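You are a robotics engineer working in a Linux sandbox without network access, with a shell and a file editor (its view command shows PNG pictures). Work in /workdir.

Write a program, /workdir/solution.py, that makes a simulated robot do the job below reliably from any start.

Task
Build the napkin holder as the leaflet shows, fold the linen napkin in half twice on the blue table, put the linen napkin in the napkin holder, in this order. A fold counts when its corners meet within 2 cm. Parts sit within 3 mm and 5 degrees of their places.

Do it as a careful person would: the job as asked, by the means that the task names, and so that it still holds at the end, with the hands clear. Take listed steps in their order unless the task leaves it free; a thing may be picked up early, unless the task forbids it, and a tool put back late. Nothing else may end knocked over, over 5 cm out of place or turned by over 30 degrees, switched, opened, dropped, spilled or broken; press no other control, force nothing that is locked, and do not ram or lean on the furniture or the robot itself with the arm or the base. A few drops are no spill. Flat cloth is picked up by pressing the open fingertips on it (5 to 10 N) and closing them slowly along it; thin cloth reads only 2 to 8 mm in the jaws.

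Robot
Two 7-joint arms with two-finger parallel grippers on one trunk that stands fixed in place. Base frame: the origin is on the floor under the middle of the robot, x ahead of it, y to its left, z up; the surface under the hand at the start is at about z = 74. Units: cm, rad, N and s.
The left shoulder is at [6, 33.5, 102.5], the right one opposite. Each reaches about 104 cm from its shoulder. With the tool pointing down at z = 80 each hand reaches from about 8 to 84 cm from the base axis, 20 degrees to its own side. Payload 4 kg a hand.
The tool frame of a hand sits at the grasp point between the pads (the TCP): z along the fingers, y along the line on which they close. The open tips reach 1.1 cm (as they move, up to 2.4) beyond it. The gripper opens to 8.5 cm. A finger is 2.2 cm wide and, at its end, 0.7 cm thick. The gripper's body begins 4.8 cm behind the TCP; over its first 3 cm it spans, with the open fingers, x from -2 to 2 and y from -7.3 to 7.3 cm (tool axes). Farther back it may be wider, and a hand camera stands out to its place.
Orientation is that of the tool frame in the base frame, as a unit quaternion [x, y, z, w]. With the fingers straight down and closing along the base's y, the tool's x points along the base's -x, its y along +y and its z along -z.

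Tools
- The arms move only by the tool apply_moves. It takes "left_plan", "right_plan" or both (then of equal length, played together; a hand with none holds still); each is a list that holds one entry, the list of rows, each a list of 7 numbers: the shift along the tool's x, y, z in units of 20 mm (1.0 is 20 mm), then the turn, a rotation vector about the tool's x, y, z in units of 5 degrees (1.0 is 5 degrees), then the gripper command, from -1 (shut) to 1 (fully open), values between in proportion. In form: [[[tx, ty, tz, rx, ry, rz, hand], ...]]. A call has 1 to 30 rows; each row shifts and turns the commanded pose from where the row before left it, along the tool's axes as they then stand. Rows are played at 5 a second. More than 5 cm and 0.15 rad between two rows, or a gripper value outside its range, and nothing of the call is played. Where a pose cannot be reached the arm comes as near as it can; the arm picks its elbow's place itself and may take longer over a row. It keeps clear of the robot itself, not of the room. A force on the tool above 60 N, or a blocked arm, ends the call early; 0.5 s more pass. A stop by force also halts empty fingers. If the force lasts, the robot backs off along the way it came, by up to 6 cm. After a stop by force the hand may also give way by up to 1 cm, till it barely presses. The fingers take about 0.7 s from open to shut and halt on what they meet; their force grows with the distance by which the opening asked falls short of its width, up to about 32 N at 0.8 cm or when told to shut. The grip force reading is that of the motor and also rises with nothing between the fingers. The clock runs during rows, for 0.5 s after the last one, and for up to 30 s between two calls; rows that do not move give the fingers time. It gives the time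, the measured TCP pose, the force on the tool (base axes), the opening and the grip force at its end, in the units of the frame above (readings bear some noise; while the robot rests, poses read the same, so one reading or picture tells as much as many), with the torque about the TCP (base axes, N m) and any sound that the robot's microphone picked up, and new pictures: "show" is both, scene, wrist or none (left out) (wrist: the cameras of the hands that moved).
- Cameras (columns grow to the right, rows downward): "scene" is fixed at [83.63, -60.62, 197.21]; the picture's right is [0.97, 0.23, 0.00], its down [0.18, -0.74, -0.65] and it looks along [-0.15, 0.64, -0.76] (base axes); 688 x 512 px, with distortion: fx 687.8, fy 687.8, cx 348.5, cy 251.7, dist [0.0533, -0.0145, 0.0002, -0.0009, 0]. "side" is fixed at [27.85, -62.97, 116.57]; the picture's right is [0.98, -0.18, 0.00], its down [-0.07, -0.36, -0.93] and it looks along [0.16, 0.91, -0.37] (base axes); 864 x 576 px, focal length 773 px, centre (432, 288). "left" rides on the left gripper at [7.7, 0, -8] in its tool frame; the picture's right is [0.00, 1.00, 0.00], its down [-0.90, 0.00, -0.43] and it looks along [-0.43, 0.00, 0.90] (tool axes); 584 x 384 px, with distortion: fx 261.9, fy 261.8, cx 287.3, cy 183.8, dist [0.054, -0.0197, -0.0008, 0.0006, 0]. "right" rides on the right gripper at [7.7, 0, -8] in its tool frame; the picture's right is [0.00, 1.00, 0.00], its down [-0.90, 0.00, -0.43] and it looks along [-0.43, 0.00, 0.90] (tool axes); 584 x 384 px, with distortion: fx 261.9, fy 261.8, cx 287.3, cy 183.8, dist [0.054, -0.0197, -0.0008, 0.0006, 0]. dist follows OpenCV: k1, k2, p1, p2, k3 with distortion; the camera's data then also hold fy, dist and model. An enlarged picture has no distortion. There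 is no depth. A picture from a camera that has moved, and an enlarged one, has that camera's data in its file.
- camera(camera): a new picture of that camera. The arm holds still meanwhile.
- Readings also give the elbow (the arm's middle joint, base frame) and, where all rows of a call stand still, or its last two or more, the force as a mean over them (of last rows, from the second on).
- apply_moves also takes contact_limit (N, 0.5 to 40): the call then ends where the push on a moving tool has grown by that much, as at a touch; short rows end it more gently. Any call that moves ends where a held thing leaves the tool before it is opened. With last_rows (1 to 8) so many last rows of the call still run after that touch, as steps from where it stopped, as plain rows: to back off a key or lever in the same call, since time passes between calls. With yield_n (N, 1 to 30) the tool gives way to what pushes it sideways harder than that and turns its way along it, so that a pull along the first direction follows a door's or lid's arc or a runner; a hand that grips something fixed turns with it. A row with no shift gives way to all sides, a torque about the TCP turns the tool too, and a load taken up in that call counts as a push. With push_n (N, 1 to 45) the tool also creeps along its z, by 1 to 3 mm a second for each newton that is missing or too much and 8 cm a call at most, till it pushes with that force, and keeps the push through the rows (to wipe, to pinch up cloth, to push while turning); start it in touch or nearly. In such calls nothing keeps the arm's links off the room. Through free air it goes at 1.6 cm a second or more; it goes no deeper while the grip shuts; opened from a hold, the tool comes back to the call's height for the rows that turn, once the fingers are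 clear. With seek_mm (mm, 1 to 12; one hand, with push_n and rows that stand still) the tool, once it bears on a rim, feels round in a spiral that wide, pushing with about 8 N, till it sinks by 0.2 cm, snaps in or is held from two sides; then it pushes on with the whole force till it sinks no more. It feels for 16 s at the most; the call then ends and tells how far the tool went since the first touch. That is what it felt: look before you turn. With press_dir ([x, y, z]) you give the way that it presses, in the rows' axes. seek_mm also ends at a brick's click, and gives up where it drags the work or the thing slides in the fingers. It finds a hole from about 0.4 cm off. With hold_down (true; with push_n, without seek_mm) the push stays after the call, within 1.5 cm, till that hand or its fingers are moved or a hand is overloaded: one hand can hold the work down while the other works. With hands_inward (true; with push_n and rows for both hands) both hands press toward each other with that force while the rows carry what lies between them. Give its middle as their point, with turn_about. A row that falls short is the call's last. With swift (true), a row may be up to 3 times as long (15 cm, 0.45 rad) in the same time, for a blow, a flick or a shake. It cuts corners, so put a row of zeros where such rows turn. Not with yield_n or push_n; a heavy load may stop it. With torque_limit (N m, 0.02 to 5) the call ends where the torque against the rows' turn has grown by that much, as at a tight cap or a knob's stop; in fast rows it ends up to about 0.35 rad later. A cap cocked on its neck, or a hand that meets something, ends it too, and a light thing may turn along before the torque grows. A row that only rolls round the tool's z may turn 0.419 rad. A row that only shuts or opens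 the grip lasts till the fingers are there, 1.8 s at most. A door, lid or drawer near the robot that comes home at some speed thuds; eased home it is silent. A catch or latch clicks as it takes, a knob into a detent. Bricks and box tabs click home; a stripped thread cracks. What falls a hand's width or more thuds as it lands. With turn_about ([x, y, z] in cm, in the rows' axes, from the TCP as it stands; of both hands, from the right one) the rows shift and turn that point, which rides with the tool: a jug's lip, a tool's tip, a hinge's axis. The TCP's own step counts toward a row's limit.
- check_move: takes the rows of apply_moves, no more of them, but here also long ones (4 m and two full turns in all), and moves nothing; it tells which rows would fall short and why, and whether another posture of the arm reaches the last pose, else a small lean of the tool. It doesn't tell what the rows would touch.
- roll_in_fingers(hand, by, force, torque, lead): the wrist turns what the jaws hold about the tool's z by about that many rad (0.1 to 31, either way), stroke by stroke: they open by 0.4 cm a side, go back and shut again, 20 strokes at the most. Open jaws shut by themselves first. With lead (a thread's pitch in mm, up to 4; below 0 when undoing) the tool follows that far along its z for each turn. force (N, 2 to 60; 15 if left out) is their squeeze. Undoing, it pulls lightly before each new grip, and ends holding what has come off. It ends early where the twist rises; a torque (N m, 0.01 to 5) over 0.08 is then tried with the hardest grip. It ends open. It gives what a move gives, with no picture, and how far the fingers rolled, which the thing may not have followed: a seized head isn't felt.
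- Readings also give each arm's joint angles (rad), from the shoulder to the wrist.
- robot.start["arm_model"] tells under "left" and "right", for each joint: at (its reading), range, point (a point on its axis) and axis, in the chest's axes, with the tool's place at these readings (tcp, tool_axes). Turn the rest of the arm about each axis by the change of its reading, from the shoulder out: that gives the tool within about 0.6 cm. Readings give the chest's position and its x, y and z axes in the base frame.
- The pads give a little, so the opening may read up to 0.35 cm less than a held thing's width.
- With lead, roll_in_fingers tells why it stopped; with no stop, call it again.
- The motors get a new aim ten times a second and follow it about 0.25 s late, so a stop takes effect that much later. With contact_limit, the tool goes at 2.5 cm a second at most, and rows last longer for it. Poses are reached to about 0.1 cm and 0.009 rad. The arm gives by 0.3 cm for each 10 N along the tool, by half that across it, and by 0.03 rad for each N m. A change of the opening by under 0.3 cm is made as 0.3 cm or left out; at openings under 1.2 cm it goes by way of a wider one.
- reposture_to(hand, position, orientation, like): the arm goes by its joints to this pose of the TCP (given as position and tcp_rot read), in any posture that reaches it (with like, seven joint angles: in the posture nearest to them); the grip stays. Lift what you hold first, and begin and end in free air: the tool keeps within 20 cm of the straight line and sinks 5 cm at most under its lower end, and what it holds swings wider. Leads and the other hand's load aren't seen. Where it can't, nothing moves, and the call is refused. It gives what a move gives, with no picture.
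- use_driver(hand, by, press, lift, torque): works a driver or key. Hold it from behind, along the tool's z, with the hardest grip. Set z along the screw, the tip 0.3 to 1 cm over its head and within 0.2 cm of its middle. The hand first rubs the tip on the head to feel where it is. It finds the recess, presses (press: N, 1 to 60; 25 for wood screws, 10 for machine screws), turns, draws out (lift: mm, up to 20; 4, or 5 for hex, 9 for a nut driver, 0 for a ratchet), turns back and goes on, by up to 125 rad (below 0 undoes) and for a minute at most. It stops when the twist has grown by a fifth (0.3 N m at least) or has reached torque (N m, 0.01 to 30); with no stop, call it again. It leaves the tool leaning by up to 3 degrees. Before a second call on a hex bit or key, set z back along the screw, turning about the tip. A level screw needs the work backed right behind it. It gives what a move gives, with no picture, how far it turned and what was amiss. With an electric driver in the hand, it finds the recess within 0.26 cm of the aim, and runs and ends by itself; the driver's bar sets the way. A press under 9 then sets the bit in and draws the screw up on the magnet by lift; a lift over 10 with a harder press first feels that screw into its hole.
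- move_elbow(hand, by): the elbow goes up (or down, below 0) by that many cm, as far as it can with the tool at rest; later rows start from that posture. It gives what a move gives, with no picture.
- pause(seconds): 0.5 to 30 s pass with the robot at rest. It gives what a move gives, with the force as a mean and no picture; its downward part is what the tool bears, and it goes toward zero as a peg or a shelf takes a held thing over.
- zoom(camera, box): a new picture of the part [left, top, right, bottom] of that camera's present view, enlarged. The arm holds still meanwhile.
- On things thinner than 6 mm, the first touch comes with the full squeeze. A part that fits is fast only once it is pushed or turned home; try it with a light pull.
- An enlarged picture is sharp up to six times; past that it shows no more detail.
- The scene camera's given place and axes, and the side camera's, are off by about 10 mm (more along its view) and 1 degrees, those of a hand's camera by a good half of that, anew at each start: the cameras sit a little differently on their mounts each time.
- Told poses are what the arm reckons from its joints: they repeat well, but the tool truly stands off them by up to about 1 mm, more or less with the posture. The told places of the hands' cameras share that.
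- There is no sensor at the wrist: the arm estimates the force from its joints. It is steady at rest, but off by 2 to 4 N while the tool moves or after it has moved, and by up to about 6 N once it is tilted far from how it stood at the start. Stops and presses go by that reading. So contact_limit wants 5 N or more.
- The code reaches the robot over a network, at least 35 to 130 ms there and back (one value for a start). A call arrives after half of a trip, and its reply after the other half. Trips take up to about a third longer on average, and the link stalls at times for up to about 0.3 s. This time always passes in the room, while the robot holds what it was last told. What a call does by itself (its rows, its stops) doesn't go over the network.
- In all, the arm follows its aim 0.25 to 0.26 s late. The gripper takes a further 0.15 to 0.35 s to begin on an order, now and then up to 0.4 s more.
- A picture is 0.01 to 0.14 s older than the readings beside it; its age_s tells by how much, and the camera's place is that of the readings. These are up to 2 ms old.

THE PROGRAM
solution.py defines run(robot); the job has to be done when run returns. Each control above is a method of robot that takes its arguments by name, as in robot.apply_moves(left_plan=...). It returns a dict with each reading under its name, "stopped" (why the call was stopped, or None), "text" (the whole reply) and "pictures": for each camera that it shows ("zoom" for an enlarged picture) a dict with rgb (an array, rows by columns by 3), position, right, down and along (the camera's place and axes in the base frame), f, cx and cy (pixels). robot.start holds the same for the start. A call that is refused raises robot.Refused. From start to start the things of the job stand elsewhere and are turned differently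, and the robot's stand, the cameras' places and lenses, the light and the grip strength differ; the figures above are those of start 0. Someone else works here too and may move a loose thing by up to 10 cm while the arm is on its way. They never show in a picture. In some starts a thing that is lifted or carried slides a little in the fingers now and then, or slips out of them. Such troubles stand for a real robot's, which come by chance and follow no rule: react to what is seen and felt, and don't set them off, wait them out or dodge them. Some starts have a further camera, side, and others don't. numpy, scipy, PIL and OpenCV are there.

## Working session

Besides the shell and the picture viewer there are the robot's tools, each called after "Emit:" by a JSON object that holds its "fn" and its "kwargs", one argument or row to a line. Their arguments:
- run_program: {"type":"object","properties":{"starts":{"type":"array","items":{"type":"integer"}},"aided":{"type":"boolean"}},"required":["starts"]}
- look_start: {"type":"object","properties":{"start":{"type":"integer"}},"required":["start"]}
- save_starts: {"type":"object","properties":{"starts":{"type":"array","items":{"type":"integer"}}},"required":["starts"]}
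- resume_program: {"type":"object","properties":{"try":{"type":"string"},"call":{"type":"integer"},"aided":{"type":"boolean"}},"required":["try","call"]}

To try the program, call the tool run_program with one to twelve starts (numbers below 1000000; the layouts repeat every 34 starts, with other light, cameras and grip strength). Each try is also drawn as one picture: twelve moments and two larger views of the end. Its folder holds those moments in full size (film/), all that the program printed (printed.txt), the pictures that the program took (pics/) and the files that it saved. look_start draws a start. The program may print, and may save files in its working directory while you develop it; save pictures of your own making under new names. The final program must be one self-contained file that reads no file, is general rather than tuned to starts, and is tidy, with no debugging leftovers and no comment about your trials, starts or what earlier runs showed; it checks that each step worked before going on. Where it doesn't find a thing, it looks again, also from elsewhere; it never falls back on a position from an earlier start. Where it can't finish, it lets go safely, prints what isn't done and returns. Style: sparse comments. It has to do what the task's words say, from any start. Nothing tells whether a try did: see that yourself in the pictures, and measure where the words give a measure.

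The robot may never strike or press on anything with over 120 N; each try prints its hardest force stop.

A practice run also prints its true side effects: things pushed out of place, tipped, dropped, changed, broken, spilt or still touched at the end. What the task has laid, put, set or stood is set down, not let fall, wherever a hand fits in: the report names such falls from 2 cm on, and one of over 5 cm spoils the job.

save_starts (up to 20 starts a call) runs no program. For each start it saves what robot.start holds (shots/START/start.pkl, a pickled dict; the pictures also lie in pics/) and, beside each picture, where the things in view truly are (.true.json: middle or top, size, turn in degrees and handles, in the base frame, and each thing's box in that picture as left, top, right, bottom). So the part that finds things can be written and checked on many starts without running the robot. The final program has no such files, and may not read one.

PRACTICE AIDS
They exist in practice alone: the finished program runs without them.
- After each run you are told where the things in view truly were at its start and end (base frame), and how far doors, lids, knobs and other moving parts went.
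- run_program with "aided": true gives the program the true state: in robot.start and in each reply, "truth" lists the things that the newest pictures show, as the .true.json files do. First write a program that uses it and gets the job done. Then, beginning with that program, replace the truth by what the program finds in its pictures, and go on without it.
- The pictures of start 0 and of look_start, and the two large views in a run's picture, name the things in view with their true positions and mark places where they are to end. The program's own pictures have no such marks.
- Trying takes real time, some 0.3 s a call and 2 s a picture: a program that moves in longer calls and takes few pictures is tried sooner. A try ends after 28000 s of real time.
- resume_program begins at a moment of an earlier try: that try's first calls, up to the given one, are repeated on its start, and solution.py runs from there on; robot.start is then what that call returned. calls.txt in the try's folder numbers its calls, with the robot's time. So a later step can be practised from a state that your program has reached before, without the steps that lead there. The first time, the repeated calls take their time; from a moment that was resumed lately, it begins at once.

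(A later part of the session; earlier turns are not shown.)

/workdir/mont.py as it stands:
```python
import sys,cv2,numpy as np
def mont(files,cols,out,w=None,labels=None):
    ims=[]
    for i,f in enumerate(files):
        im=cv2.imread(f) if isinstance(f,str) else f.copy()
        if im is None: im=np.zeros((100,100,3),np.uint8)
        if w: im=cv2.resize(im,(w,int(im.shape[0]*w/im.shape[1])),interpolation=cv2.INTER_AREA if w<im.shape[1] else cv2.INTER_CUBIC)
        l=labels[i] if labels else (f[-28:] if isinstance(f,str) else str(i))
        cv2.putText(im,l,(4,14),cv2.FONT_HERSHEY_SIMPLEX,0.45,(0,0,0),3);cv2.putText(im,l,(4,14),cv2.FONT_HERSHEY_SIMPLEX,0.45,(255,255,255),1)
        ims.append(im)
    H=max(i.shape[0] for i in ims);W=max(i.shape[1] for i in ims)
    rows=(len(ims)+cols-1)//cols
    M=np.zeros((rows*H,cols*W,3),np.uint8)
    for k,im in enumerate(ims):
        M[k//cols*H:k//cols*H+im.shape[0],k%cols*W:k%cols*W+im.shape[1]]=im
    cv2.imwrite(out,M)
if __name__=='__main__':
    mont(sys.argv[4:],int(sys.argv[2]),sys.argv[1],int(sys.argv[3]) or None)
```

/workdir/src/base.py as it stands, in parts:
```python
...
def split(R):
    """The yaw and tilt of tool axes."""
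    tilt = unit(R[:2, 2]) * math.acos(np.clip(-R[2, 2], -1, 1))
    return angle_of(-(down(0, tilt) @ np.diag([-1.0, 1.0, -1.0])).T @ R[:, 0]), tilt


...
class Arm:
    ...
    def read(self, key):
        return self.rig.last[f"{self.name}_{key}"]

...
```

View /workdir/runs/077_start205/film.png

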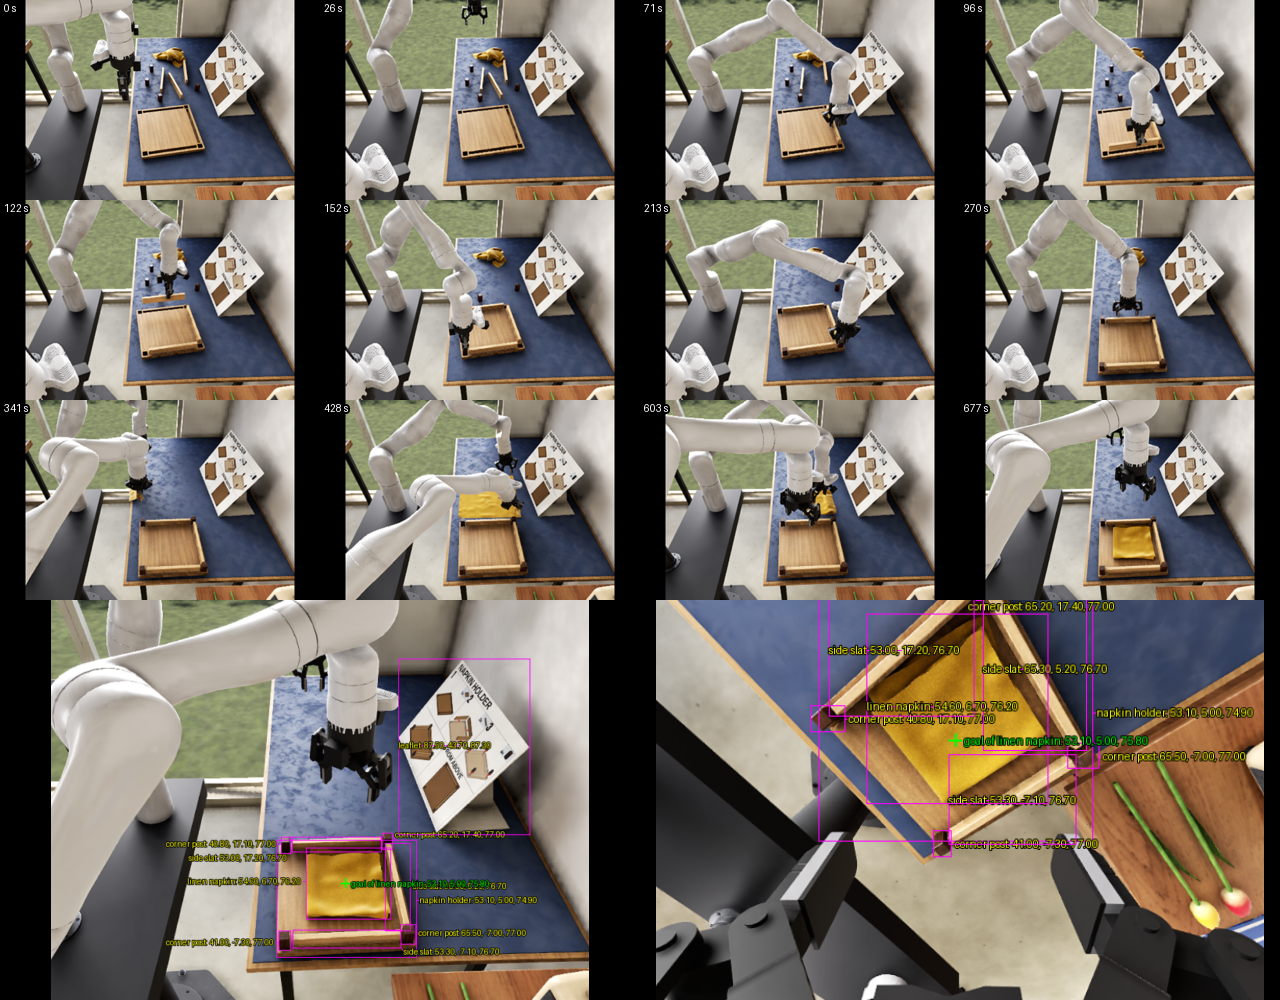

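```bash
cd /workdir && ls runs/077_start205/pics | grep png | tail -14 | tr '\n' ' '; echo; tail -62 runs/077_start205/calls.txt | cut -c1-170; echo; grep -n -i "force\|stop\|block" runs/077_start208/calls.txt | cut -c1-250 | head
```

```text
274_left.png 276_right.png 277_left.png 290_left.png 293_left.png 295_right.png 296_left.png 310_left.png 318_left.png 335_left.png 338_right.png 347_left.png 354_left.png 372_right.png 
264 529.5 s apply_moves
265 531.5 s apply_moves
266 536.0 s apply_moves
267 536.1 s camera
268 539.7 s apply_moves
269 541.1 s apply_moves
270 542.7 s apply_moves
271 545.9 s apply_moves
272 546.7 s apply_moves
273 550.1 s apply_moves
274 550.2 s camera
275 555.9 s apply_moves
276 559.1 s apply_moves
277 561.3 s apply_moves
278 562.3 s apply_moves
279 563.6 s apply_moves
280 565.4 s apply_moves
281 568.6 s apply_moves
282 572.6 s apply_moves
283 576.5 s apply_moves
284 577.9 s apply_moves
285 580.0 s apply_moves
286 583.0 s apply_moves
287 584.8 s apply_moves
288 587.6 s apply_moves
289 593.0 s apply_moves
290 593.1 s camera
291 594.9 s apply_moves
292 597.1 s apply_moves
293 597.2 s camera
294 598.7 s apply_moves
295 603.4 s apply_moves
296 605.0 s apply_moves
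297 606.6 s apply_moves
298 612.4 s apply_moves
299 613.2 s apply_moves
300 615.5 s apply_moves
301 615.6 s camera
302 619.2 s apply_moves
303 620.6 s apply_moves
304 622.2 s apply_moves
305 625.8 s apply_moves
306 626.6 s apply_moves
307 630.2 s apply_moves
308 630.3 s camera
309 636.5 s apply_moves
310 639.5 s apply_moves
311 641.7 s apply_moves
312 642.7 s apply_moves
313 644.1 s apply_moves
314 646.0 s apply_moves
315 649.2 s apply_moves
316 652.6 s apply_moves
317 656.6 s apply_moves
318 660.6 s apply_moves
319 662.9 s apply_moves
320 665.3 s apply_moves
321 667.9 s apply_moves
322 671.4 s apply_moves
323 675.0 s apply_moves
324 675.1 s camera
325 677.0 s apply_moves
```

```bash
cd /workdir && cat > lastv.py <<'E'
import sys,glob,cv2,numpy as np
from mont import mont
def crop(f):
    im=cv2.imread(f); hsv=cv2.cvtColor(im,cv2.COLOR_BGR2HSV)
    m=((hsv[...,0]>17)&(hsv[...,0]<32)&(hsv[...,1]>150)).astype(np.uint8)
    m=cv2.morphologyEx(m,cv2.MORPH_OPEN,np.ones((5,5)))
    n,l,s,c=cv2.connectedComponentsWithStats(m)
    if n<2: return im[:240,:240]
    k=1+np.argmax(s[1:,4]); x,y=c[k]; r=int(max(s[k,2],s[k,3])*0.62)
    im=cv2.copyMakeBorder(im,300,300,300,300,cv2.BORDER_CONSTANT); x=int(x)+300;y=int(y)+300
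    return im[y-r:y+r,x-r:x+r]
run,out,n=sys.argv[1],sys.argv[2],int(sys.argv[3]); ims=[];labs=[]
for s in sys.argv[4:]:
    fs=sorted(glob.glob(f'runs/{run}_start{s}/pics/*.png'))[-n:]
    for f in fs: ims.append(crop(f)); labs.append(s+' '+f.split('/')[-1][:-4])
mont(ims,4,out,320,labs)
E
python3 lastv.py 077 v/a.png 12 205; python3 lastv.py 077 v/b.png 12 214
```

```text
(no output)
```

View /workdir/v/a.png

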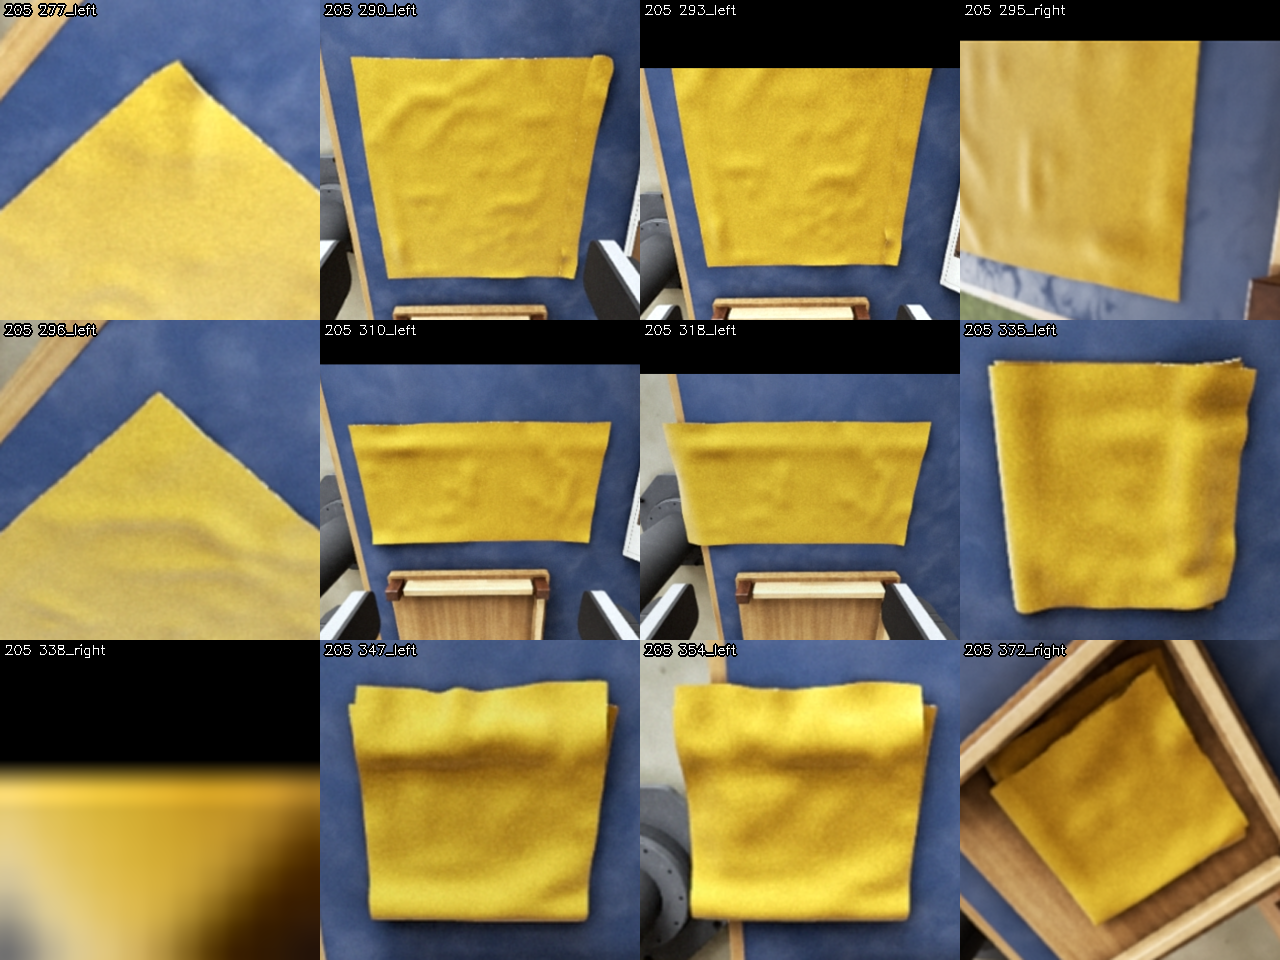

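View /workdir/v/b.png

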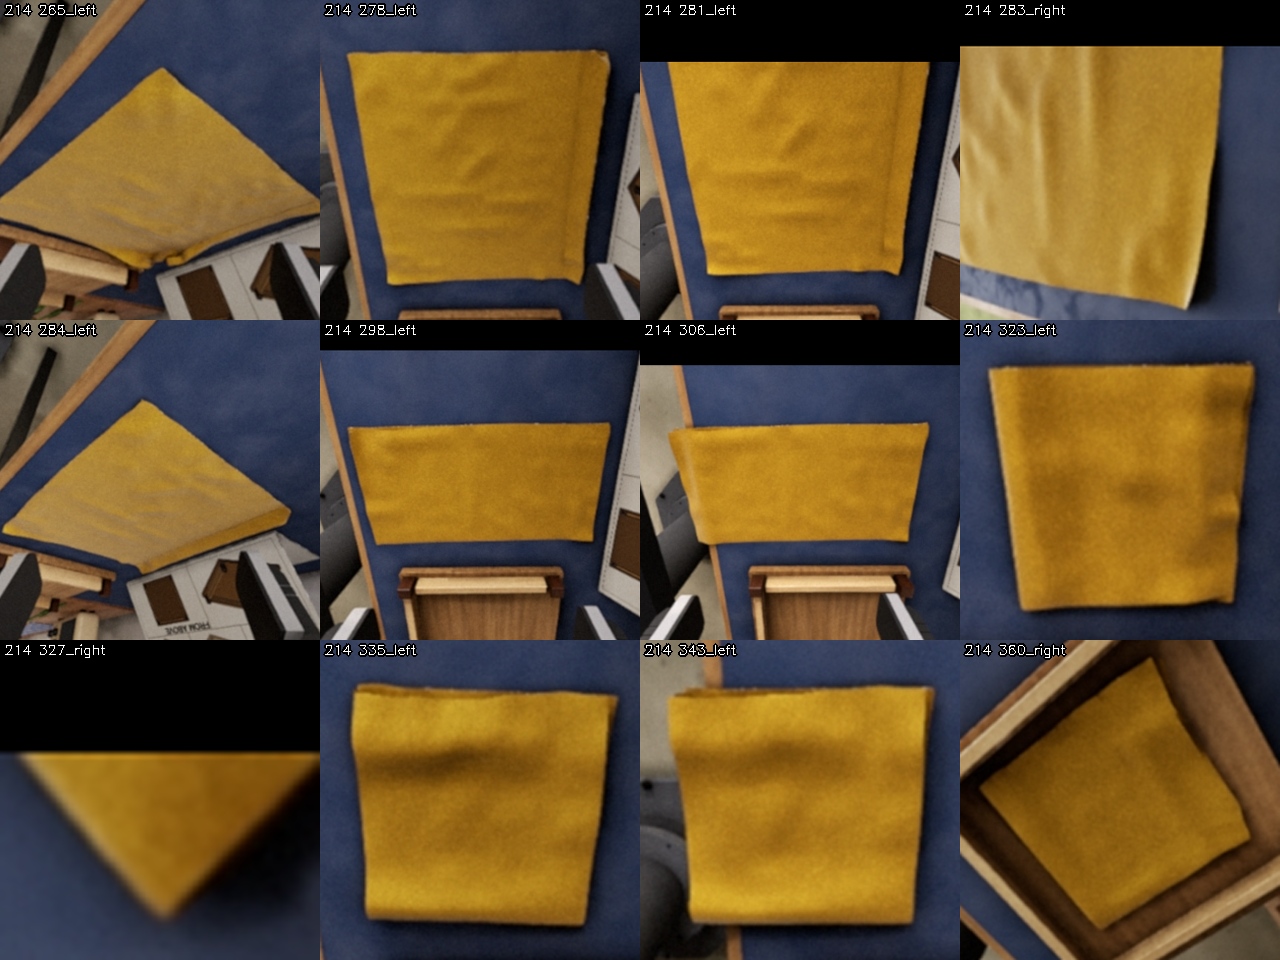

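```bash
cd /workdir && cat > lastw.py <<'E'
import sys,glob,cv2,numpy as np
from mont import mont
exec(open('lastv.py').read().split("run,out")[0])
run,out,k=sys.argv[1],sys.argv[2],int(sys.argv[3]); ims=[];labs=[]
for s in sys.argv[4:]:
    f=sorted(glob.glob(f'runs/{run}_start{s}/pics/*.png'),key=lambda f:int(f.split('/')[-1].split('_')[0]))[-k]
    ims.append(crop(f)); labs.append(s+' '+f.split('/')[-1][:-4])
mont(ims,4,out,320,labs)
E
python3 lastw.py 077 v/a.png 5 $(seq 204 215); python3 lastw.py 077 v/b.png 1 $(seq 204 215); python3 lastw.py 077 v/c.png 6 $(seq 204 215)
```

```text
(no output)
```

View /workdir/v/a.png

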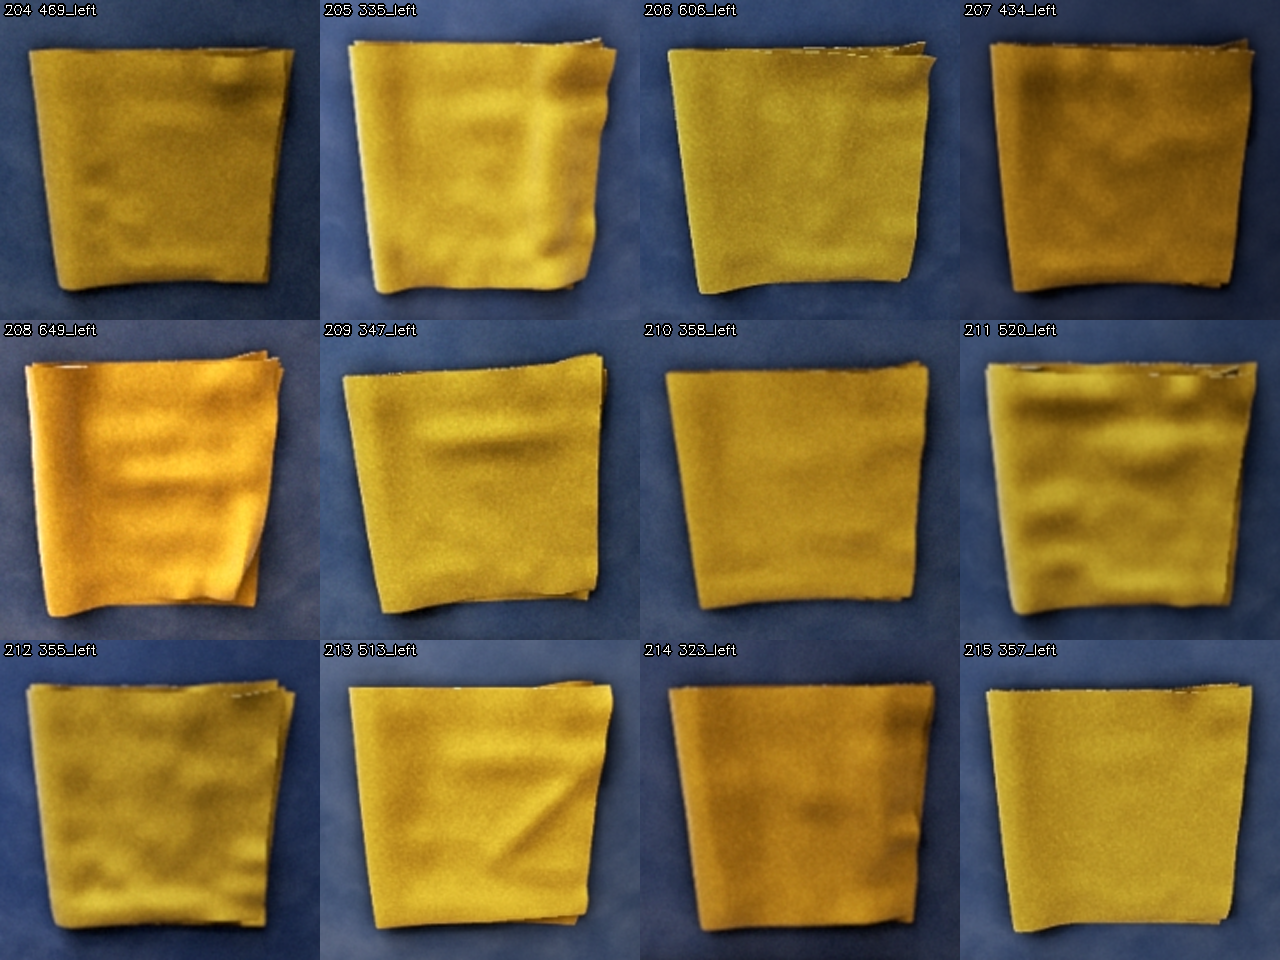

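View /workdir/v/b.png

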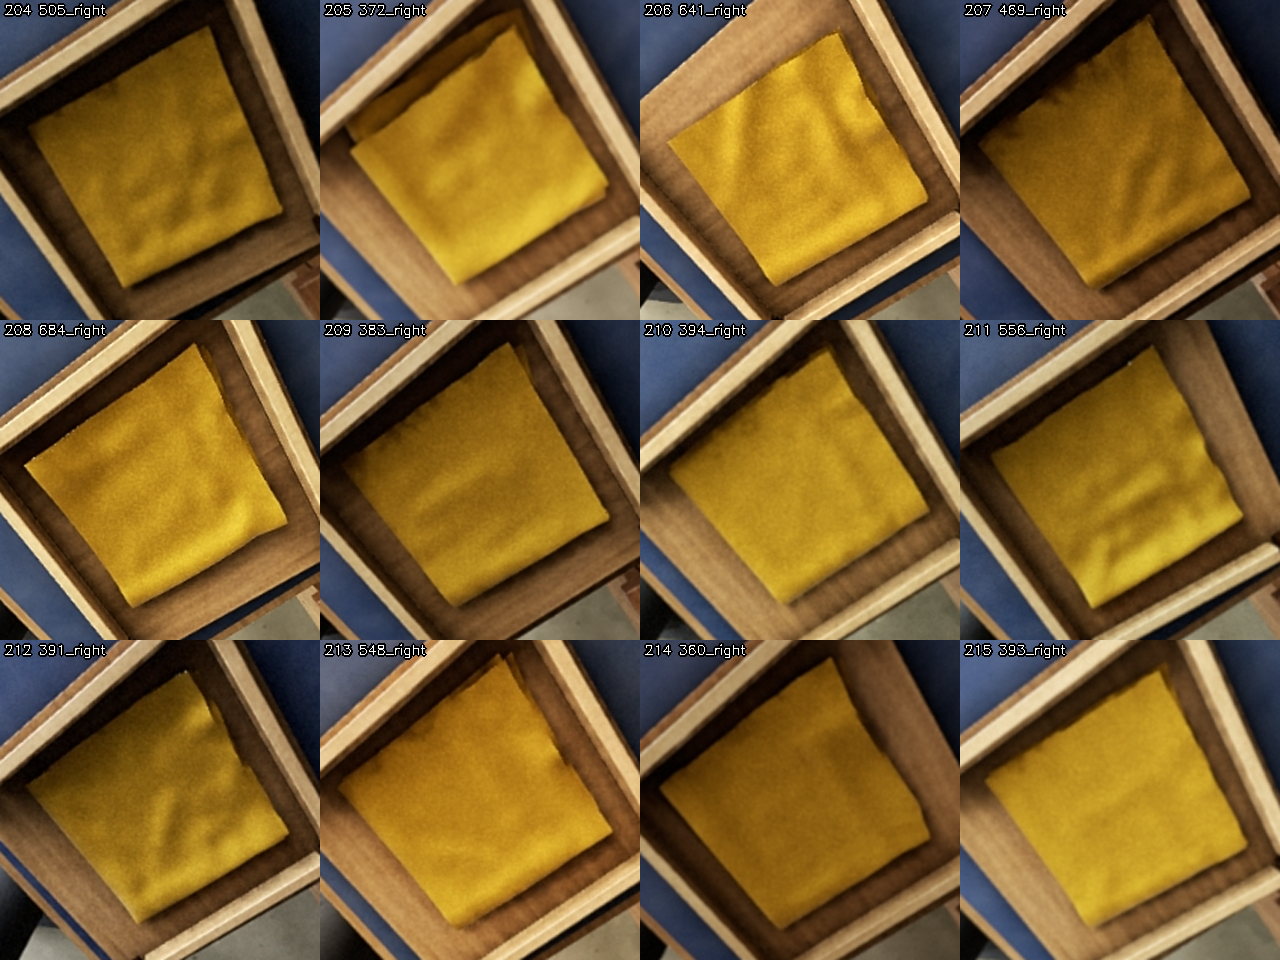

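```bash
cd /workdir && cat exp_curl.py; echo ------; cat exp_f2.py; echo ------; cat exp_full.py; echo -----; cat src/dbg.py; echo ----; sed -n 1,60p explib.py; ls runs | tail -30 | tr '\n' ' '; grep -n "took\|corner\|stowed\|seen" runs/07[14]_start145/log.txt | tail -22 | cut -c1-330
```

```text
import os
def ticket(tag):
    for k in range(100):
        try: os.mkdir(f'/tmp/ticket_{tag}_{k}'); return k
        except OSError: pass
def folder0(robot):
    rig = Rig(robot)
    rig.left.fix=np.array([0.01245,-0.12408,1.43935,-0.00686,-0.003,0.00441]); rig.left.cast=0.0
    rig.right.fix=np.array([-0.07333,-0.33994,-0.2287,0.0096,0.00301,-0.00237]); rig.right.cast=0.015
    room=Room.__new__(Room); room.grid=grid=Grid((14, -22), (96, 112), 0.3); room.near=29.368; room.right=-9.4
    room.foot=np.array([73,48.]); room.back=unit([1,0.087])
    level = np.dstack([grid.xy, np.full(grid.xy.shape[:2], TABLE)])
    room.top = np.all((grid.xy > (room.near+.5, room.right)) & (grid.xy < (room.near + 64, 100)), -1) & (room.leaflet_gap(level) > 0.3)
    b=Builder(rig); b.room=room; b.base=Box(BASE,(45.68,5.1,74.9),turn(UP,0.01)); b.filled=GROOVES+HOLES; b.loose=[]
    f=Folder(b); f.where=np.array([49.,44.]); return f
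LEAD=[0.0]
_across,_drawn=Folder.across,Folder.drawn
def lead(f,s):
    p,R=s[f.left]; return {**s,f.left:(p+np.array([1,0,1.])*LEAD[0],R)}
def draw(self,y):
    self.carry([lead(self,s) for s in self.across(y, ((5, 39), (-7, 38), (-7, 19), (5, 11)))], 3.4)
    self.carry([lead(self,s) for s in self.across(y, ((23, 9),)) + [self.drawn(y)]], 2.4)
    self.where = np.array([self.near + 19, y + SIDE / 2 - 1])
Folder.draw=draw
def run(robot):
    f=folder0(robot)
    try:
        for b in [0,0,0]+[1.2]*5+[-1.2]*5+[0]:
          try:
            o=f.see()
            if f.smooth(o): o=f.see()
            f.curls(o)
            ends=f.near_ends(o)
            if not ends or o.area<0.5*SIDE**2: f.shake_out(o); continue
            f.middles(o,ends)
            LEAD[0]=b; log('LEAD',b)
            f.draw_again(o,ends); f.misses=0
          except Mishap as m:
            log('mishap',m); f.misses+=1; f.put_down()
    except Exception: log(traceback.format_exc())
------
import os
def ticket(tag):
    for k in range(100):
        try: os.mkdir(f'/tmp/ticket_{tag}_{k}'); return k
        except OSError: pass
def folder0(robot):
    rig = Rig(robot)
    rig.left.fix=np.array([0.4969,-0.2007,0.5695,0.00485,-0.00303,-0.00601]); rig.left.cast=0.0
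    rig.right.fix=np.array([0.3263,-0.1954,0.1852,0.01292,-0.00198,0.0003]); rig.right.cast=0.0085
    room=Room.__new__(Room); room.grid=grid=Grid((14, -22), (96, 112), 0.3); room.near=34.436; room.right=-9.4
    room.foot=np.array([80,41.]); room.back=unit([1,0.17])
    level = np.dstack([grid.xy, np.full(grid.xy.shape[:2], TABLE)])
    room.top = np.all((grid.xy > (room.near+.5, room.right)) & (grid.xy < (room.near + 64, 100)), -1) & (room.leaflet_gap(level) > 0.3)
    b=Builder(rig); b.room=room; b.base=Box(BASE,(53.1,5.18,74.9),turn(UP,-0.08+math.pi)); b.filled=GROOVES+HOLES; b.loose=[]
    return Folder(b)
A=((0.14, 6.5, 0.25), (0.4, 12, 0.5), (0.62, 11.5, 0.7), (0.82, 7.5, 0.87), (0.95, 3.2, 0.97), (1, 1.1, 1))
B=((0.1, 7.5, 0.25), (0.33, 14.5, 0.48), (0.55, 15.5, 0.6), (0.78, 11, 0.8), (0.94, 5, 0.95), (1, 1.1, 1))
VAR=[dict(path=A,lean=0.6,off=(0,0.5,2.2)),dict(path=A,lean=0.4,off=(0,0.5,1.7)),dict(path=A,lean=0.2,off=(0,0.5,2.2))]
TAG='f2b'
def run(robot):
    k=ticket(TAG); v=VAR[k%len(VAR)]; log('VAR',k,v)
    f=folder0(robot); rig=f.rig; left,right=f.hands; left.width=right.width=0
    try:
        K0=np.array(nap(rig)['own_corners']); ORDER[:]=[1,0,3,2]
        corner,far=np.array([31.01,42.9]),np.array([66.51,42.9]); n=unit(far-corner)
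        f.holds={left:(3.43-2.25-0.7,2.1),right:(3.43-2.25-0.3,15.6)}
        lean=v.get('lean',0.2); off=v.get('off',(0,0.5,0.5))
        S=[f.turned(at(corner + (far - corner) * t, TABLE + h), angle_of(n), share, (1.2 - 0.25 * t, 0.95 +(lean-0.95) * t), off) for t, h, share in v['path']]
        for s in S: log('  lean',split(s[right][1])[1],'clear',round(f.clearance(s[right],0,False),1))
        log('  open clear',f.clearance(jaw_pose(S[-1][right][0]+S[-1][right][1][:,2]*tip_reach(0),S[-1][right][1],1.9,-1),3.2,False))
        if v.get('steps'):
            for s in S:
                f.carry([s],2.0); rig.call('zoom',camera='scene',box=[200,130,440,310]); cv2.imwrite(f'z{rig.calls}.png',rig.last['pictures']['zoom']['rgb'][...,::-1]); log(nap(rig)['centre'],nap(rig)['own_corners'])
        else: f.carry(S,2.0)
        dbg('took',f); log(nap(rig)['centre'])
        f.drop_flaps([right])
        right.via([within(right, right.p - right.R[:, 2] * 5, right.R), within(right, right.p + UP * 12 - at(n + perp(n), 0) * 5, right.R)], step=1.5)
        rig.play({left: [(*jaw_pose(tip_of(left), left.R, w), behind) for w, behind in ((0.6, 0.3), (1.2, 0.6), (1.8, 1.3), (2, 2), (2, 2), (2, 2))]})
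        left.via([(left.p + at(perp(n) * 3.5, 0.1), None), within(left, left.p + at(perp(n) * 5, 9), left.R)], step=1.2)
        f.where = far - (n + perp(n)) * SIDE / 4
        f.see(34,0); log(nap(rig)['centre'])
    except Exception: log(traceback.format_exc())
------

_run = run
def run(robot):
    global PATIENCE
    PATIENCE = 1000
    log(time.ctime())
    try: _run(robot)
    except Exception: log(traceback.format_exc())
    log('DONE', time.ctime())
_lay = Folder.lay_out
def lay_out(self):
    _lay(self); log('lane', self.lane, self.near, self.base.centre, round(wrap(self.base.yaw, QUARTER), 2), time.ctime())
Folder.lay_out = lay_out
-----

import pickle, traceback, time
ORDER = []
T0 = time.time()
NAP = False
LOG = open('log.txt', 'w')
VIEWS = []
np.set_printoptions(precision=2, suppress=True, linewidth=200)
def log(*a):
    print(*a, file=LOG, flush=True)
def truth(rig, name):
    return [t for t in rig.last.get('truth', []) if t['name'] == name and 'centre' in t]
def nap(rig):
    t = truth(rig, 'linen napkin')
    return t[0] if t else None
def st(rig, tag, arms='L'):
    o = f"[{rig.last['t']:.0f}s c{rig.calls} v{len(VIEWS)-1}] {tag}"
    for a in (rig.left, rig.right):
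        if a.name[0].upper() in arms:
            o += f" {a.name[0].upper()} p={a.p} F={a.force} w={a.opening} gf={a.read('grip_force')}"
    n = nap(rig)
    if n and NAP: o += f" nap={n['own_corners']} open={n['lies_open']} top={n['top_z']}"
    log(o)
Rig.calls = 0
_call = Rig.call
def call(self, name, **kw):
    r = _call(self, name, **kw); self.calls += 1
    if 'short' in r['text'] or 'reach' in r['text']: log('   TEXT', ' | '.join(l for l in r['text'].split('\n') if 'short' in l or 'reach' in l)[:300], self.left.q, self.right.q, self.left.p, self.right.p, [x.name+':'+str(x.lineno) for x in traceback.extract_stack()[-6:-2]])
    if r.get('stopped') and ('force on the tool changed' not in r['stopped'] or 'contact_limit' not in kw): log('   STOP', r['stopped'][:200])
    if 'seek_mm' in kw: log('   SEEK', r['text'][:260].replace('\n', ' '))
    return r
Rig.call = call
_look = Arm.look
def look(self):
    v = _look(self); pic = dict(self.rig.last['pictures'][self.name]); pic['rgb'] = None
    VIEWS.append(dict(arm=self.name, pic=pic, opening=self.opening, p=self.p, R=self.R, fix=self.fix, cast=self.cast, truth=self.rig.last.get('truth'), call=self.rig.calls))
    cv2.imwrite(f'v{len(VIEWS)-1:03d}.png', v.rgb[..., ::-1])
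    pickle.dump(VIEWS, open('views.pkl', 'wb'))
    return v
Arm.look = look
def err(rig, box):
    name, per = {21.2: ('side slat', 180), 2.0: ('corner post', 90), 27.8: ('napkin holder', 90)}[box.size[0]]
    T = truth(rig, name)
    if not T: return f'at {box.centre}'
    t = min(T, key=lambda t: dist(t['centre'], box.centre))
    return f"err {box.centre - t['centre']} {wrap(math.degrees(box.yaw) - t['yaw'], per):.0f} tilt {t['tilt']}/{math.degrees(math.acos(min(1,abs(box.axes[2,2])))):.1f}"
def dbg(tag, self, *a):
    if tag == 'strays':
        for t, b, sh, sc, r in a[0][:3]: log(f'   stray {t:.2f} {sh:.2f} {sc:.2f}', b.centre, b.axes[2])
        return
    rig = self.rig
    if tag == 'cal': st(rig, f'cal {a[0]:.2f} {a[1][:, :3].ravel()} {err(rig, self.base)}', '')
    elif tag == 'parts':
        st(rig, 'parts ' + ' '.join(f'{b.size[0]}{b.centre}' for b in self.loose), '')
        T = {tuple(t['centre']): t for w in VIEWS[-9:] for t in w['truth'] or [] if t['name'] in ('side slat', 'corner post') and 'centre' in t}
        for t in T.values():
            if all(dist(t['centre'], b.centre) > 0.5 for b in self.loose + self.seated()): log('   TRUE', t['name'], t['centre'], t['yaw'], t['tilt'])
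        VIEWS[-1]['state'] = dict(base=self.base.__dict__, known=[b.__dict__ for b in self.loose + self.seated()], filled=list(self.filled)); pickle.dump(VIEWS, open('views.pkl', 'wb'))
    elif tag in ('base', 'part'): st(rig, f'{tag} {a[1]:.2f} {err(rig, a[0])}', '')
    elif tag == 'grasp':
        h = self.held_box(); VIEWS[-1]['held'] = (self.held.size, self.held.centre, self.held.axes)
        st(rig, f'{tag} {a[1]:.2f} {err(rig, a[0])} moved {a[0].centre - h.centre} {np.degrees(rotvec(h.axes.T @ a[0].axes))}', '')
    elif tag == 'hover': st(rig, f'hover {self.held_box().centre - a[0].centre} lean {np.linalg.norm(split(self.arm.R)[1]):.2f}')
    elif tag == 'seek': st(rig, f'seek {self.held_box().centre - a[0].centre}')
    elif tag == 'press': st(rig, f'press {a[1]:.2f}')
    elif tag == 'lifted': st(rig, tag)
    elif tag == 'seen':
        o = a[0]; M, n, l, w = o.frame(X); VIEWS[-1]['outline'] = o.points; pickle.dump(VIEWS, open('views.pkl', 'wb'))
        st(rig, f'seen area {o.area / SIDE ** 2:.3f} M {M} a {angle_of(n):.2f} size {l:.2f} {w:.2f} notch {o.notches()} hidden {np.sum(~o.seen)} {K(rig)}', '')
    elif tag == 'curl':
        VIEWS[-1]['outline'] = a[0].points; VIEWS[-1]['corner'] = a[1]; pickle.dump(VIEWS, open('views.pkl', 'wb'))
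        n = nap(rig); k = min(n['own_corners'], key=lambda k: dist(k[:2], a[1])) if n else None
        st(rig, f'curl {a[2]:.2f} {a[1]} true {k}', '')
    elif tag == 'pinched': st(rig, 'pinched ' + ' '.join(f'{arm.name[0]} {tip_of(arm)} lean {np.linalg.norm(split(R)[1]):.2f} F {arm.force[2]} w {arm.opening}' for arm, (p, R) in a[0].items()), '')
    elif tag in ('hung', 'in', 'end', 'got', 'combed'):
        if rig.last.get('truth') is not None: rig.left.look(); rig.right.look() if tag not in ('hung', 'combed') else 0
        st(rig, f'{tag} w {rig.left.opening} {rig.right.opening} {K(rig)}' + (f' tip {tip_of(rig.right)}' if tag == 'got' else ''), '')
    elif tag == 'took':
        if rig.last.get('truth') is not None: rig.left.look()
        n = nap(rig); k = np.array(n['own_corners'])[ORDER] if n and ORDER else None
        st(rig, f"took w {rig.left.opening} {rig.right.opening} tips {tip_of(rig.left)} {tip_of(rig.right)} K {str(k.tolist()).replace(' ','') if k is not None else ''} top {n and n['top_z']}", '')
    elif tag == 'flat':
        n = nap(rig)
        if n:
            k = np.array(n['own_corners'])[:, :2]; ORDER[:] = [int(np.argmax(k @ w)) for w in ((-1, -1), (1, -1), (1, 1), (-1, 1))]
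    elif tag == 'mishap': ORDER[:] = []; st(rig, f'mishap {a[0]} w {rig.left.opening} {rig.right.opening}', '')
    elif tag == 'stowed':
        o = a[0]; st(rig, 'stowed ' + (f"area {o.area / SIDE ** 2:.3f} size {o.frame(X)[2]:.2f} {o.frame(X)[3]:.2f} off {o.frame(X)[0] - self.base.centre[:2]} out {np.abs((o.points - self.base.centre[:2]) @ self.base.axes[:2, :2]).max():.1f}" if o else 'none') + f' {K(rig)}', '')
    elif tag == 'lowest': st(rig, f'lowest {a[0]} {a[1]:.2f} {K(rig)}', '')
    else: st(rig, tag + ' ' + ' '.join(map(str, a)), '')
def K(rig):
    n = nap(rig)
    if not n: return ''
    k = np.array(n['own_corners']); d = sorted(dist(k[i], k[j]) for i in range(4) for j in range(i))
    if ORDER:
        k = k[ORDER]
        if d[-1] > 20: return f"F1 near {(k[0] - k[1]).round(1)} far {(k[3] - k[2]).round(1)} z {k[:, 2]}"
        c = (k - k.mean(0)).round(1)
        return f"F2 max {d[-1]:.1f} x {c[:, 0]} y {c[:, 1]} z {k[:, 2]} top {n['top_z']}"
    return f"K {str(k.tolist()).replace(' ','')} pairs {d[0]:.1f} {d[1]:.1f} max {d[-1]:.1f} top {n['top_z']}"
_legs = Arm.legs
def legs(self, goals, level=False):
    out = _legs(self, goals, level)
    if self.opening < 1.1 and self.opening > 0.05 and max(abs(l.change) for l in out) > 3.3: log('   LONG ROLL', self.name, [round(l.change, 1) for l in out], [x.name+':'+str(x.lineno) for x in traceback.extract_stack()[-6:-2]])
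    return out
Arm.legs = legs
----
def folder0(robot):
    rig = Rig(robot)
    rig.left.fix=np.array([0.056,-0.153,-0.112,0.0028,-0.0055,-0.0047])
    room=Room.__new__(Room); room.grid=grid=Grid((14, -22), (96, 112), 0.3); room.near=35.0; room.right=-9.4
    room.foot=np.array([73.4,45.8]); room.back=unit([1,0.09]); room.ends=(-14.3,28)
    level = np.dstack([grid.xy, np.full(grid.xy.shape[:2], TABLE)])
    room.top = np.all((grid.xy > (room.near, room.right)) & (grid.xy < (room.near + 64, 100)), -1) & (room.leaflet_gap(level) > 0.3)
    b=Builder(rig); b.room=room; b.base=Box(BASE,(56.6,6.3,74.9),turn(UP,math.radians(-6+180))); b.filled=GROOVES+HOLES
    return Folder(rig,room,b.base,b.seated())
071_start124 071_start127 072_start144 073_start144 074_start143 074_start145 074_start148 074_start150 074_start152 074_start163 074_start165 074_start167 074_start168 074_start170 074_start178 074_start180 075_start144 076_start144 077_start204 077_start205 077_start206 077_start207 077_start208 077_start209 077_start210 077_start211 077_start212 077_start213 077_start214 077_start215 53:[254s c166 v30] seen area 0.240 M [50.81 88.75] a 0.04 size 23.85 16.71 notch [3.77 3.54 1.47 4.5 ] hidden 0 K [[55.6,84.3,74.1],[63.0,84.3,74.7],[58.3,90.6,78.7],[38.9,92.5,74.1]] pairs 7.4 8.3 max 25.5 top 80.0
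58:[320s c194 v36] seen area 0.488 M [65.92 52.25] a -0.58 size 26.03 31.81 notch [ 1.68 10.91  0.42  7.01] hidden 92 K [[46.7,45.8,74.1],[66.4,33.2,74.1],[63.3,52.7,74.1],[62.5,70.2,74.2]] pairs 17.5 18.0 max 37.2 top 79.2
62:[359s c209 v38] seen area 0.907 M [53.54 47.62] a -0.09 size 33.12 36.20 notch [0.74 1.98 1.26 0.38] hidden 0 K [[65.9,63.4,74.2],[66.0,29.5,76.2],[36.2,31.7,74.2],[39.1,66.7,74.1]] pairs 27.0 29.9 max 46.0 top 76.2
70:[399s c224 v41] seen area 0.512 M [55.05 41.38] a -0.02 size 36.44 18.57 notch [0.85 1.25 0.66 0.28] hidden 0 F1 near [0.2 0.1 0.2] far [0.2 0.4 0. ] z [74.3 74.1 74.1 74.1]
71:[413s c231 v42] seen area 0.448 M [51.41 41.6 ] a 0.00 size 32.25 18.60 notch [0.51 1.02 0.36 0.24] hidden 90 F1 near [0.1 0.  0.6] far [0.1 0.5 0. ] z [73.8 73.2 74.1 74.1]
72:[413s c231 v42] corner [31.12 50.18] [66.62 50.58] 17.25 [3.47 3.28]
73:[432s c239 v43] took w 0.21 0.21 tips [32.56 48.05 75.13] [32.57 35.08 75.18] K [[32.3,50.3,76.0],[32.0,50.2,76.0],[66.7,49.9,74.1],[66.8,50.4,74.1]] top 76.6
75:[440s c242 v44] took w 0.24 0.21 tips [65.74 48.7  74.96] [65.63 36.32 76.86] K [[65.0,50.6,76.3],[65.9,50.6,76.4],[66.6,49.9,74.1],[66.8,50.4,74.1]] top 78.7
76:[447s c246 v45] took w 0.21 3.21 tips [65.68 48.91 74.96] [60.92 30.07 88.36] K [[64.9,50.8,76.3],[65.8,50.7,76.4],[66.6,50.3,74.1],[66.7,50.8,74.2]] top 76.4
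77:[457s c250 v46] seen area 0.261 M [58.89 41.75] a 0.07 size 18.51 18.82 notch [0.73 0.48 0.86 0.46] hidden 0 F2 max 1.5 x [-0.5  0.1  0.1  0.2] y [ 0.4  0.4 -0.8 -0.2] z [74.4 75.  74.1 74.2] top 75.6
80:[479s c261 v48] seen area 0.261 M [49.   41.32] a -0.03 size 18.64 18.64 notch [0.72 0.75 0.68 0.49] hidden 0 F2 max 1.4 x [-0.5 -0.4  0.8  0.2] y [-0.4  0.2  0.   0.2] z [74.2 74.6 74.1 74.2] top 75.5
81:[494s c268 v49] seen area 0.199 M [42.26 41.3 ] a 0.00 size 13.95 18.60 notch [0.35 0.7  0.36 0.47] hidden 92 F2 max 1.7 x [-0.4 -0.7  0.9  0.1] y [-0.3  0.2 -0.1  0.1] z [73.3 73.6 73.1 73.6] top 75.5
82:[494s c268 v49] corner [30.75 50.1 ] [48.79 50.4 ] 17.7 [3.84 3.84]
83:[512s c276 v50] took w 0.33 0.45 tips [32.61 47.51 75.09] [32.56 34.96 75.23] K [[31.3,49.5,76.0],[31.2,49.8,76.2],[32.5,49.6,75.8],[32.1,49.8,76.0]] top 76.7
84:[515s c278 v51] took w 0.33 0.39 tips [39.74 47.45 99.25] [39.81 35.29 98.71] K [[39.8,49.1,101.1],[39.8,49.4,101.2],[39.7,49.4,100.1],[39.7,49.7,100.4]] top 101.2
85:[524s c281 v52] took w 0.36 0.45 tips [59.09 18.09 77.57] [59.05  6.23 77.42] K [[60.0,18.5,79.8],[59.8,18.8,80.2],[59.1,18.7,79.6],[59.2,18.9,80.0]] top 80.2
88:[537s c287 v53] stowed area 0.234 size 18.94 17.31 off [0.93 1.49] out 11.0 F2 max 2.0 x [ 0.5  0.4 -0.6 -0.2] y [-0.3  0.2 -0.1  0.2] z [76.9 76.5 78.2 77.5] top 78.2
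```

```bash
cd /workdir && python3 - <<'E'
import glob,re
for f in sorted(glob.glob('runs/0[67]*/log.txt')):
    L=open(f).read().split('\n')
    for i,l in enumerate(L):
        if 'stowed area' in l and 'F2' in l:
            prev=[x for x in L[:i] if re.search(r'seen .*F2',x)][-3:]
            g=lambda x:(re.search(r'F2 max (\S+)',x)[1],re.search(r' z (\[.*?\])',x)[1],re.search(r'top (\S+)',x)[1],re.search(r' v(\d+)\]',x)[1])
            print(f[5:-8],g(prev[0]),g(prev[-2])[::2],'->',g(l)[:3])
E
```

```text
060_start105 ('1.3', '[74.5 75.4 74.1 74.6]', '75.4', '61') ('1.3', '75.4') -> ('1.1', '[75.9 75.9 76.9 75.9]', '77.1')
060_start107 ('1.1', '[74.7 74.8 74.1 74.7]', '77.0', '47') ('1.1', '77.0') -> ('3.3', '[75.9 75.9 76.1 75.9]', '78.5')
060_start110 ('16.7', '[74.2 77.2 74.1 74.2]', '77.2', '74') ('12.2', '75.9') -> ('4.8', '[75.9 75.8 78.6 78.1]', '78.6')
060_start112 ('2.0', '[74.2 74.2 74.1 74.1]', '76.0', '69') ('2.0', '76.0') -> ('2.6', '[76.  76.  76.1 76. ]', '77.2')Traceback (most recent call last):
  File "<stdin>", line 8, in <module>
IndexError: list index out of range
```

```bash
cd /workdir && cat > t52.py <<'E'
import glob,re
for f in sorted(glob.glob('runs/0[67]*/log.txt')):
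    if f<'runs/062': continue
    L=open(f).read().split('\n')
    for i,l in enumerate(L):
        if 'stowed area' in l and 'F2' in l:
            prev=[x for x in L[:i] if re.search(r'seen .*F2',x)][-3:]
            if len(prev)<3: continue
            g=lambda x:(re.search(r'F2 max (\S+)',x)[1],re.search(r' z (\[.*?\])',x)[1],re.search(r'top (\S+)',x)[1],re.search(r' v(\d+)\]',x)[1])
            print(f[5:-8],*g(prev[0]),'|',*g(prev[-2])[::2],'->',*g(l)[:3])
E
python3 t52.py
```

```text
062_start106 2.6 [72.4 73.  71.7 72.1] 75.3 53 | 2.4 75.3 -> 3.1 [76.  75.9 77.9 76.3] 77.9
062_start111 1.2 [74.5 74.8 74.1 74.1] 75.7 61 | 1.2 75.7 -> 1.7 [76.4 75.9 76.8 76.4] 77.2
062_start116 1.0 [74.5 74.9 74.1 74.1] 75.9 74 | 2.3 75.9 -> 0.8 [75.9 75.9 76.4 76.3] 77.1
062_start139 1.1 [74.2 75.  74.1 74.1] 75.3 49 | 1.1 75.2 -> 1.6 [76.  75.9 77.1 76.3] 77.2
062_start141 3.2 [72.3 73.  71.2 72.2] 75.4 66 | 3.0 75.3 -> 4.4 [76.  75.9 77.5 76.1] 77.5
062_start153 0.6 [74.2 74.6 74.1 74.1] 75.6 55 | 1.7 75.0 -> 0.5 [76.  75.9 76.2 76.2] 77.1
065_start106 1.4 [75.  74.7 74.1 74.1] 76.4 81 | 0.9 76.3 -> 1.8 [76.1 76.3 77.2 77. ] 77.6
065_start109 1.4 [74.7 75.  74.1 74.1] 77.2 77 | 1.2 77.1 -> 0.8 [76.2 76.2 76.5 76.4] 77.0
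065_start111 1.3 [74.5 74.8 74.1 74.2] 76.3 60 | 1.2 76.1 -> 1.4 [76.1 75.9 76.9 76.7] 77.3
065_start113 1.5 [74.4 74.7 74.1 74.1] 76.4 58 | 1.3 76.0 -> 1.8 [76.  75.9 77.2 76.1] 77.2
065_start116 1.8 [75.1 75.7 74.1 74.1] 75.7 62 | 1.6 75.6 -> 1.3 [76.  75.9 77.2 76.4] 77.2
065_start120 1.9 [74.9 74.8 74.1 74.1] 76.5 98 | 1.8 76.5 -> 2.6 [76.4 76.4 77.2 77.2] 78.8
065_start129 1.0 [74.6 74.6 74.1 74.1] 76.0 52 | 0.8 76.1 -> 0.6 [75.9 75.9 76.3 76.2] 77.0
065_start133 1.6 [74.2 75.4 74.1 74.2] 75.6 47 | 1.4 75.6 -> 0.8 [76.1 75.9 76.4 76.1] 77.1
065_start141 0.9 [74.2 74.2 74.1 74.1] 75.8 63 | 0.9 75.8 -> 0.6 [76.2 76.1 76.5 76.2] 77.1
065_start146 1.4 [74.5 74.9 74.1 74.3] 76.3 55 | 1.4 76.3 -> 0.8 [75.9 75.9 76.2 75.9] 77.2
071_start106 1.2 [74.1 74.6 74.1 74.1] 76.6 72 | 1.1 76.5 -> 1.0 [76.  75.9 76.5 76.1] 77.1
071_start108 2.1 [74.5 74.2 74.1 74.5] 76.7 70 | 2.6 76.5 -> 2.6 [76.  75.9 77.  76. ] 77.6
071_start113 0.6 [74.2 74.5 74.1 74.2] 75.6 57 | 0.6 75.6 -> 0.8 [76.1 75.9 76.5 76.1] 77.1
071_start115 2.0 [74.2 75.9 74.1 74.2] 75.9 81 | 2.0 75.9 -> 0.9 [76.3 75.9 76.8 76.3] 77.0
071_start117 2.1 [74.4 74.1 74.1 74.3] 76.3 56 | 2.2 76.3 -> 1.5 [76.1 76.3 76.3 76.2] 77.2
071_start119 1.4 [74.3 74.7 74.1 74.1] 76.1 77 | 1.4 76.2 -> 1.8 [76.  75.9 76.7 76.5] 77.6
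071_start122 1.6 [74.2 74.8 74.1 74.1] 76.0 50 | 1.6 76.0 -> 1.1 [76.  75.9 76.3 76. ] 77.1
071_start123 1.7 [75.3 75.5 74.1 74.3] 75.7 84 | 1.7 75.7 -> 0.7 [76.  75.9 76.6 76.1] 77.2
071_start124 1.0 [73.5 74.1 73.3 73.3] 75.5 53 | 1.0 75.4 -> 0.7 [75.9 75.9 76.5 76.3] 77.0
071_start127 1.4 [74.3 74.9 74.1 74.1] 75.7 55 | 1.4 75.8 -> 0.9 [76.  75.9 76.4 76.1] 77.1
073_start144 1.5 [75.2 75.3 74.1 74.5] 75.5 15 | 1.4 75.4 -> 1.4 [76.  75.9 76.7 76.4] 77.1
074_start143 2.6 [74.3 75.1 74.1 74.1] 76.5 101 | 2.5 76.3 -> 2.3 [76.3 75.9 77.1 76.7] 77.3
074_start145 1.5 [74.4 75.  74.1 74.2] 75.6 46 | 1.4 75.5 -> 2.0 [76.9 76.5 78.2 77.5] 78.2
074_start148 1.5 [74.6 75.1 74.1 74.1] 75.5 47 | 1.4 75.3 -> 0.9 [75.9 75.9 76.6 76.2] 76.8
074_start150 1.6 [74.7 75.1 74.1 74.4] 75.6 84 | 1.4 75.5 -> 1.3 [76.  76.  76.4 76. ] 77.1
074_start152 3.0 [74.5 74.6 74.2 74.3] 75.6 76 | 2.9 75.7 -> 3.4 [77.7 76.2 78.2 78.1] 78.2
074_start165 3.2 [74.5 74.4 74.  74.1] 76.7 46 | 3.2 76.6 -> 3.9 [76.  75.9 76.9 76. ] 77.4
074_start167 0.9 [74.4 74.4 74.1 74.3] 76.2 77 | 0.9 76.0 -> 1.4 [76.3 76.1 77.  76.3] 77.2
074_start170 1.1 [74.3 74.5 74.1 74.2] 75.8 47 | 1.1 75.8 -> 0.9 [76.  75.9 76.3 76.1] 77.0
074_start178 0.9 [74.1 74.1 74.1 74.1] 75.9 81 | 0.9 75.9 -> 0.9 [76.  75.9 76.4 76.1] 77.1
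074_start180 1.4 [74.6 75.  74.5 74.6] 76.3 58 | 1.3 76.3 -> 1.4 [76.  75.9 76.2 76.1] 77.4
```

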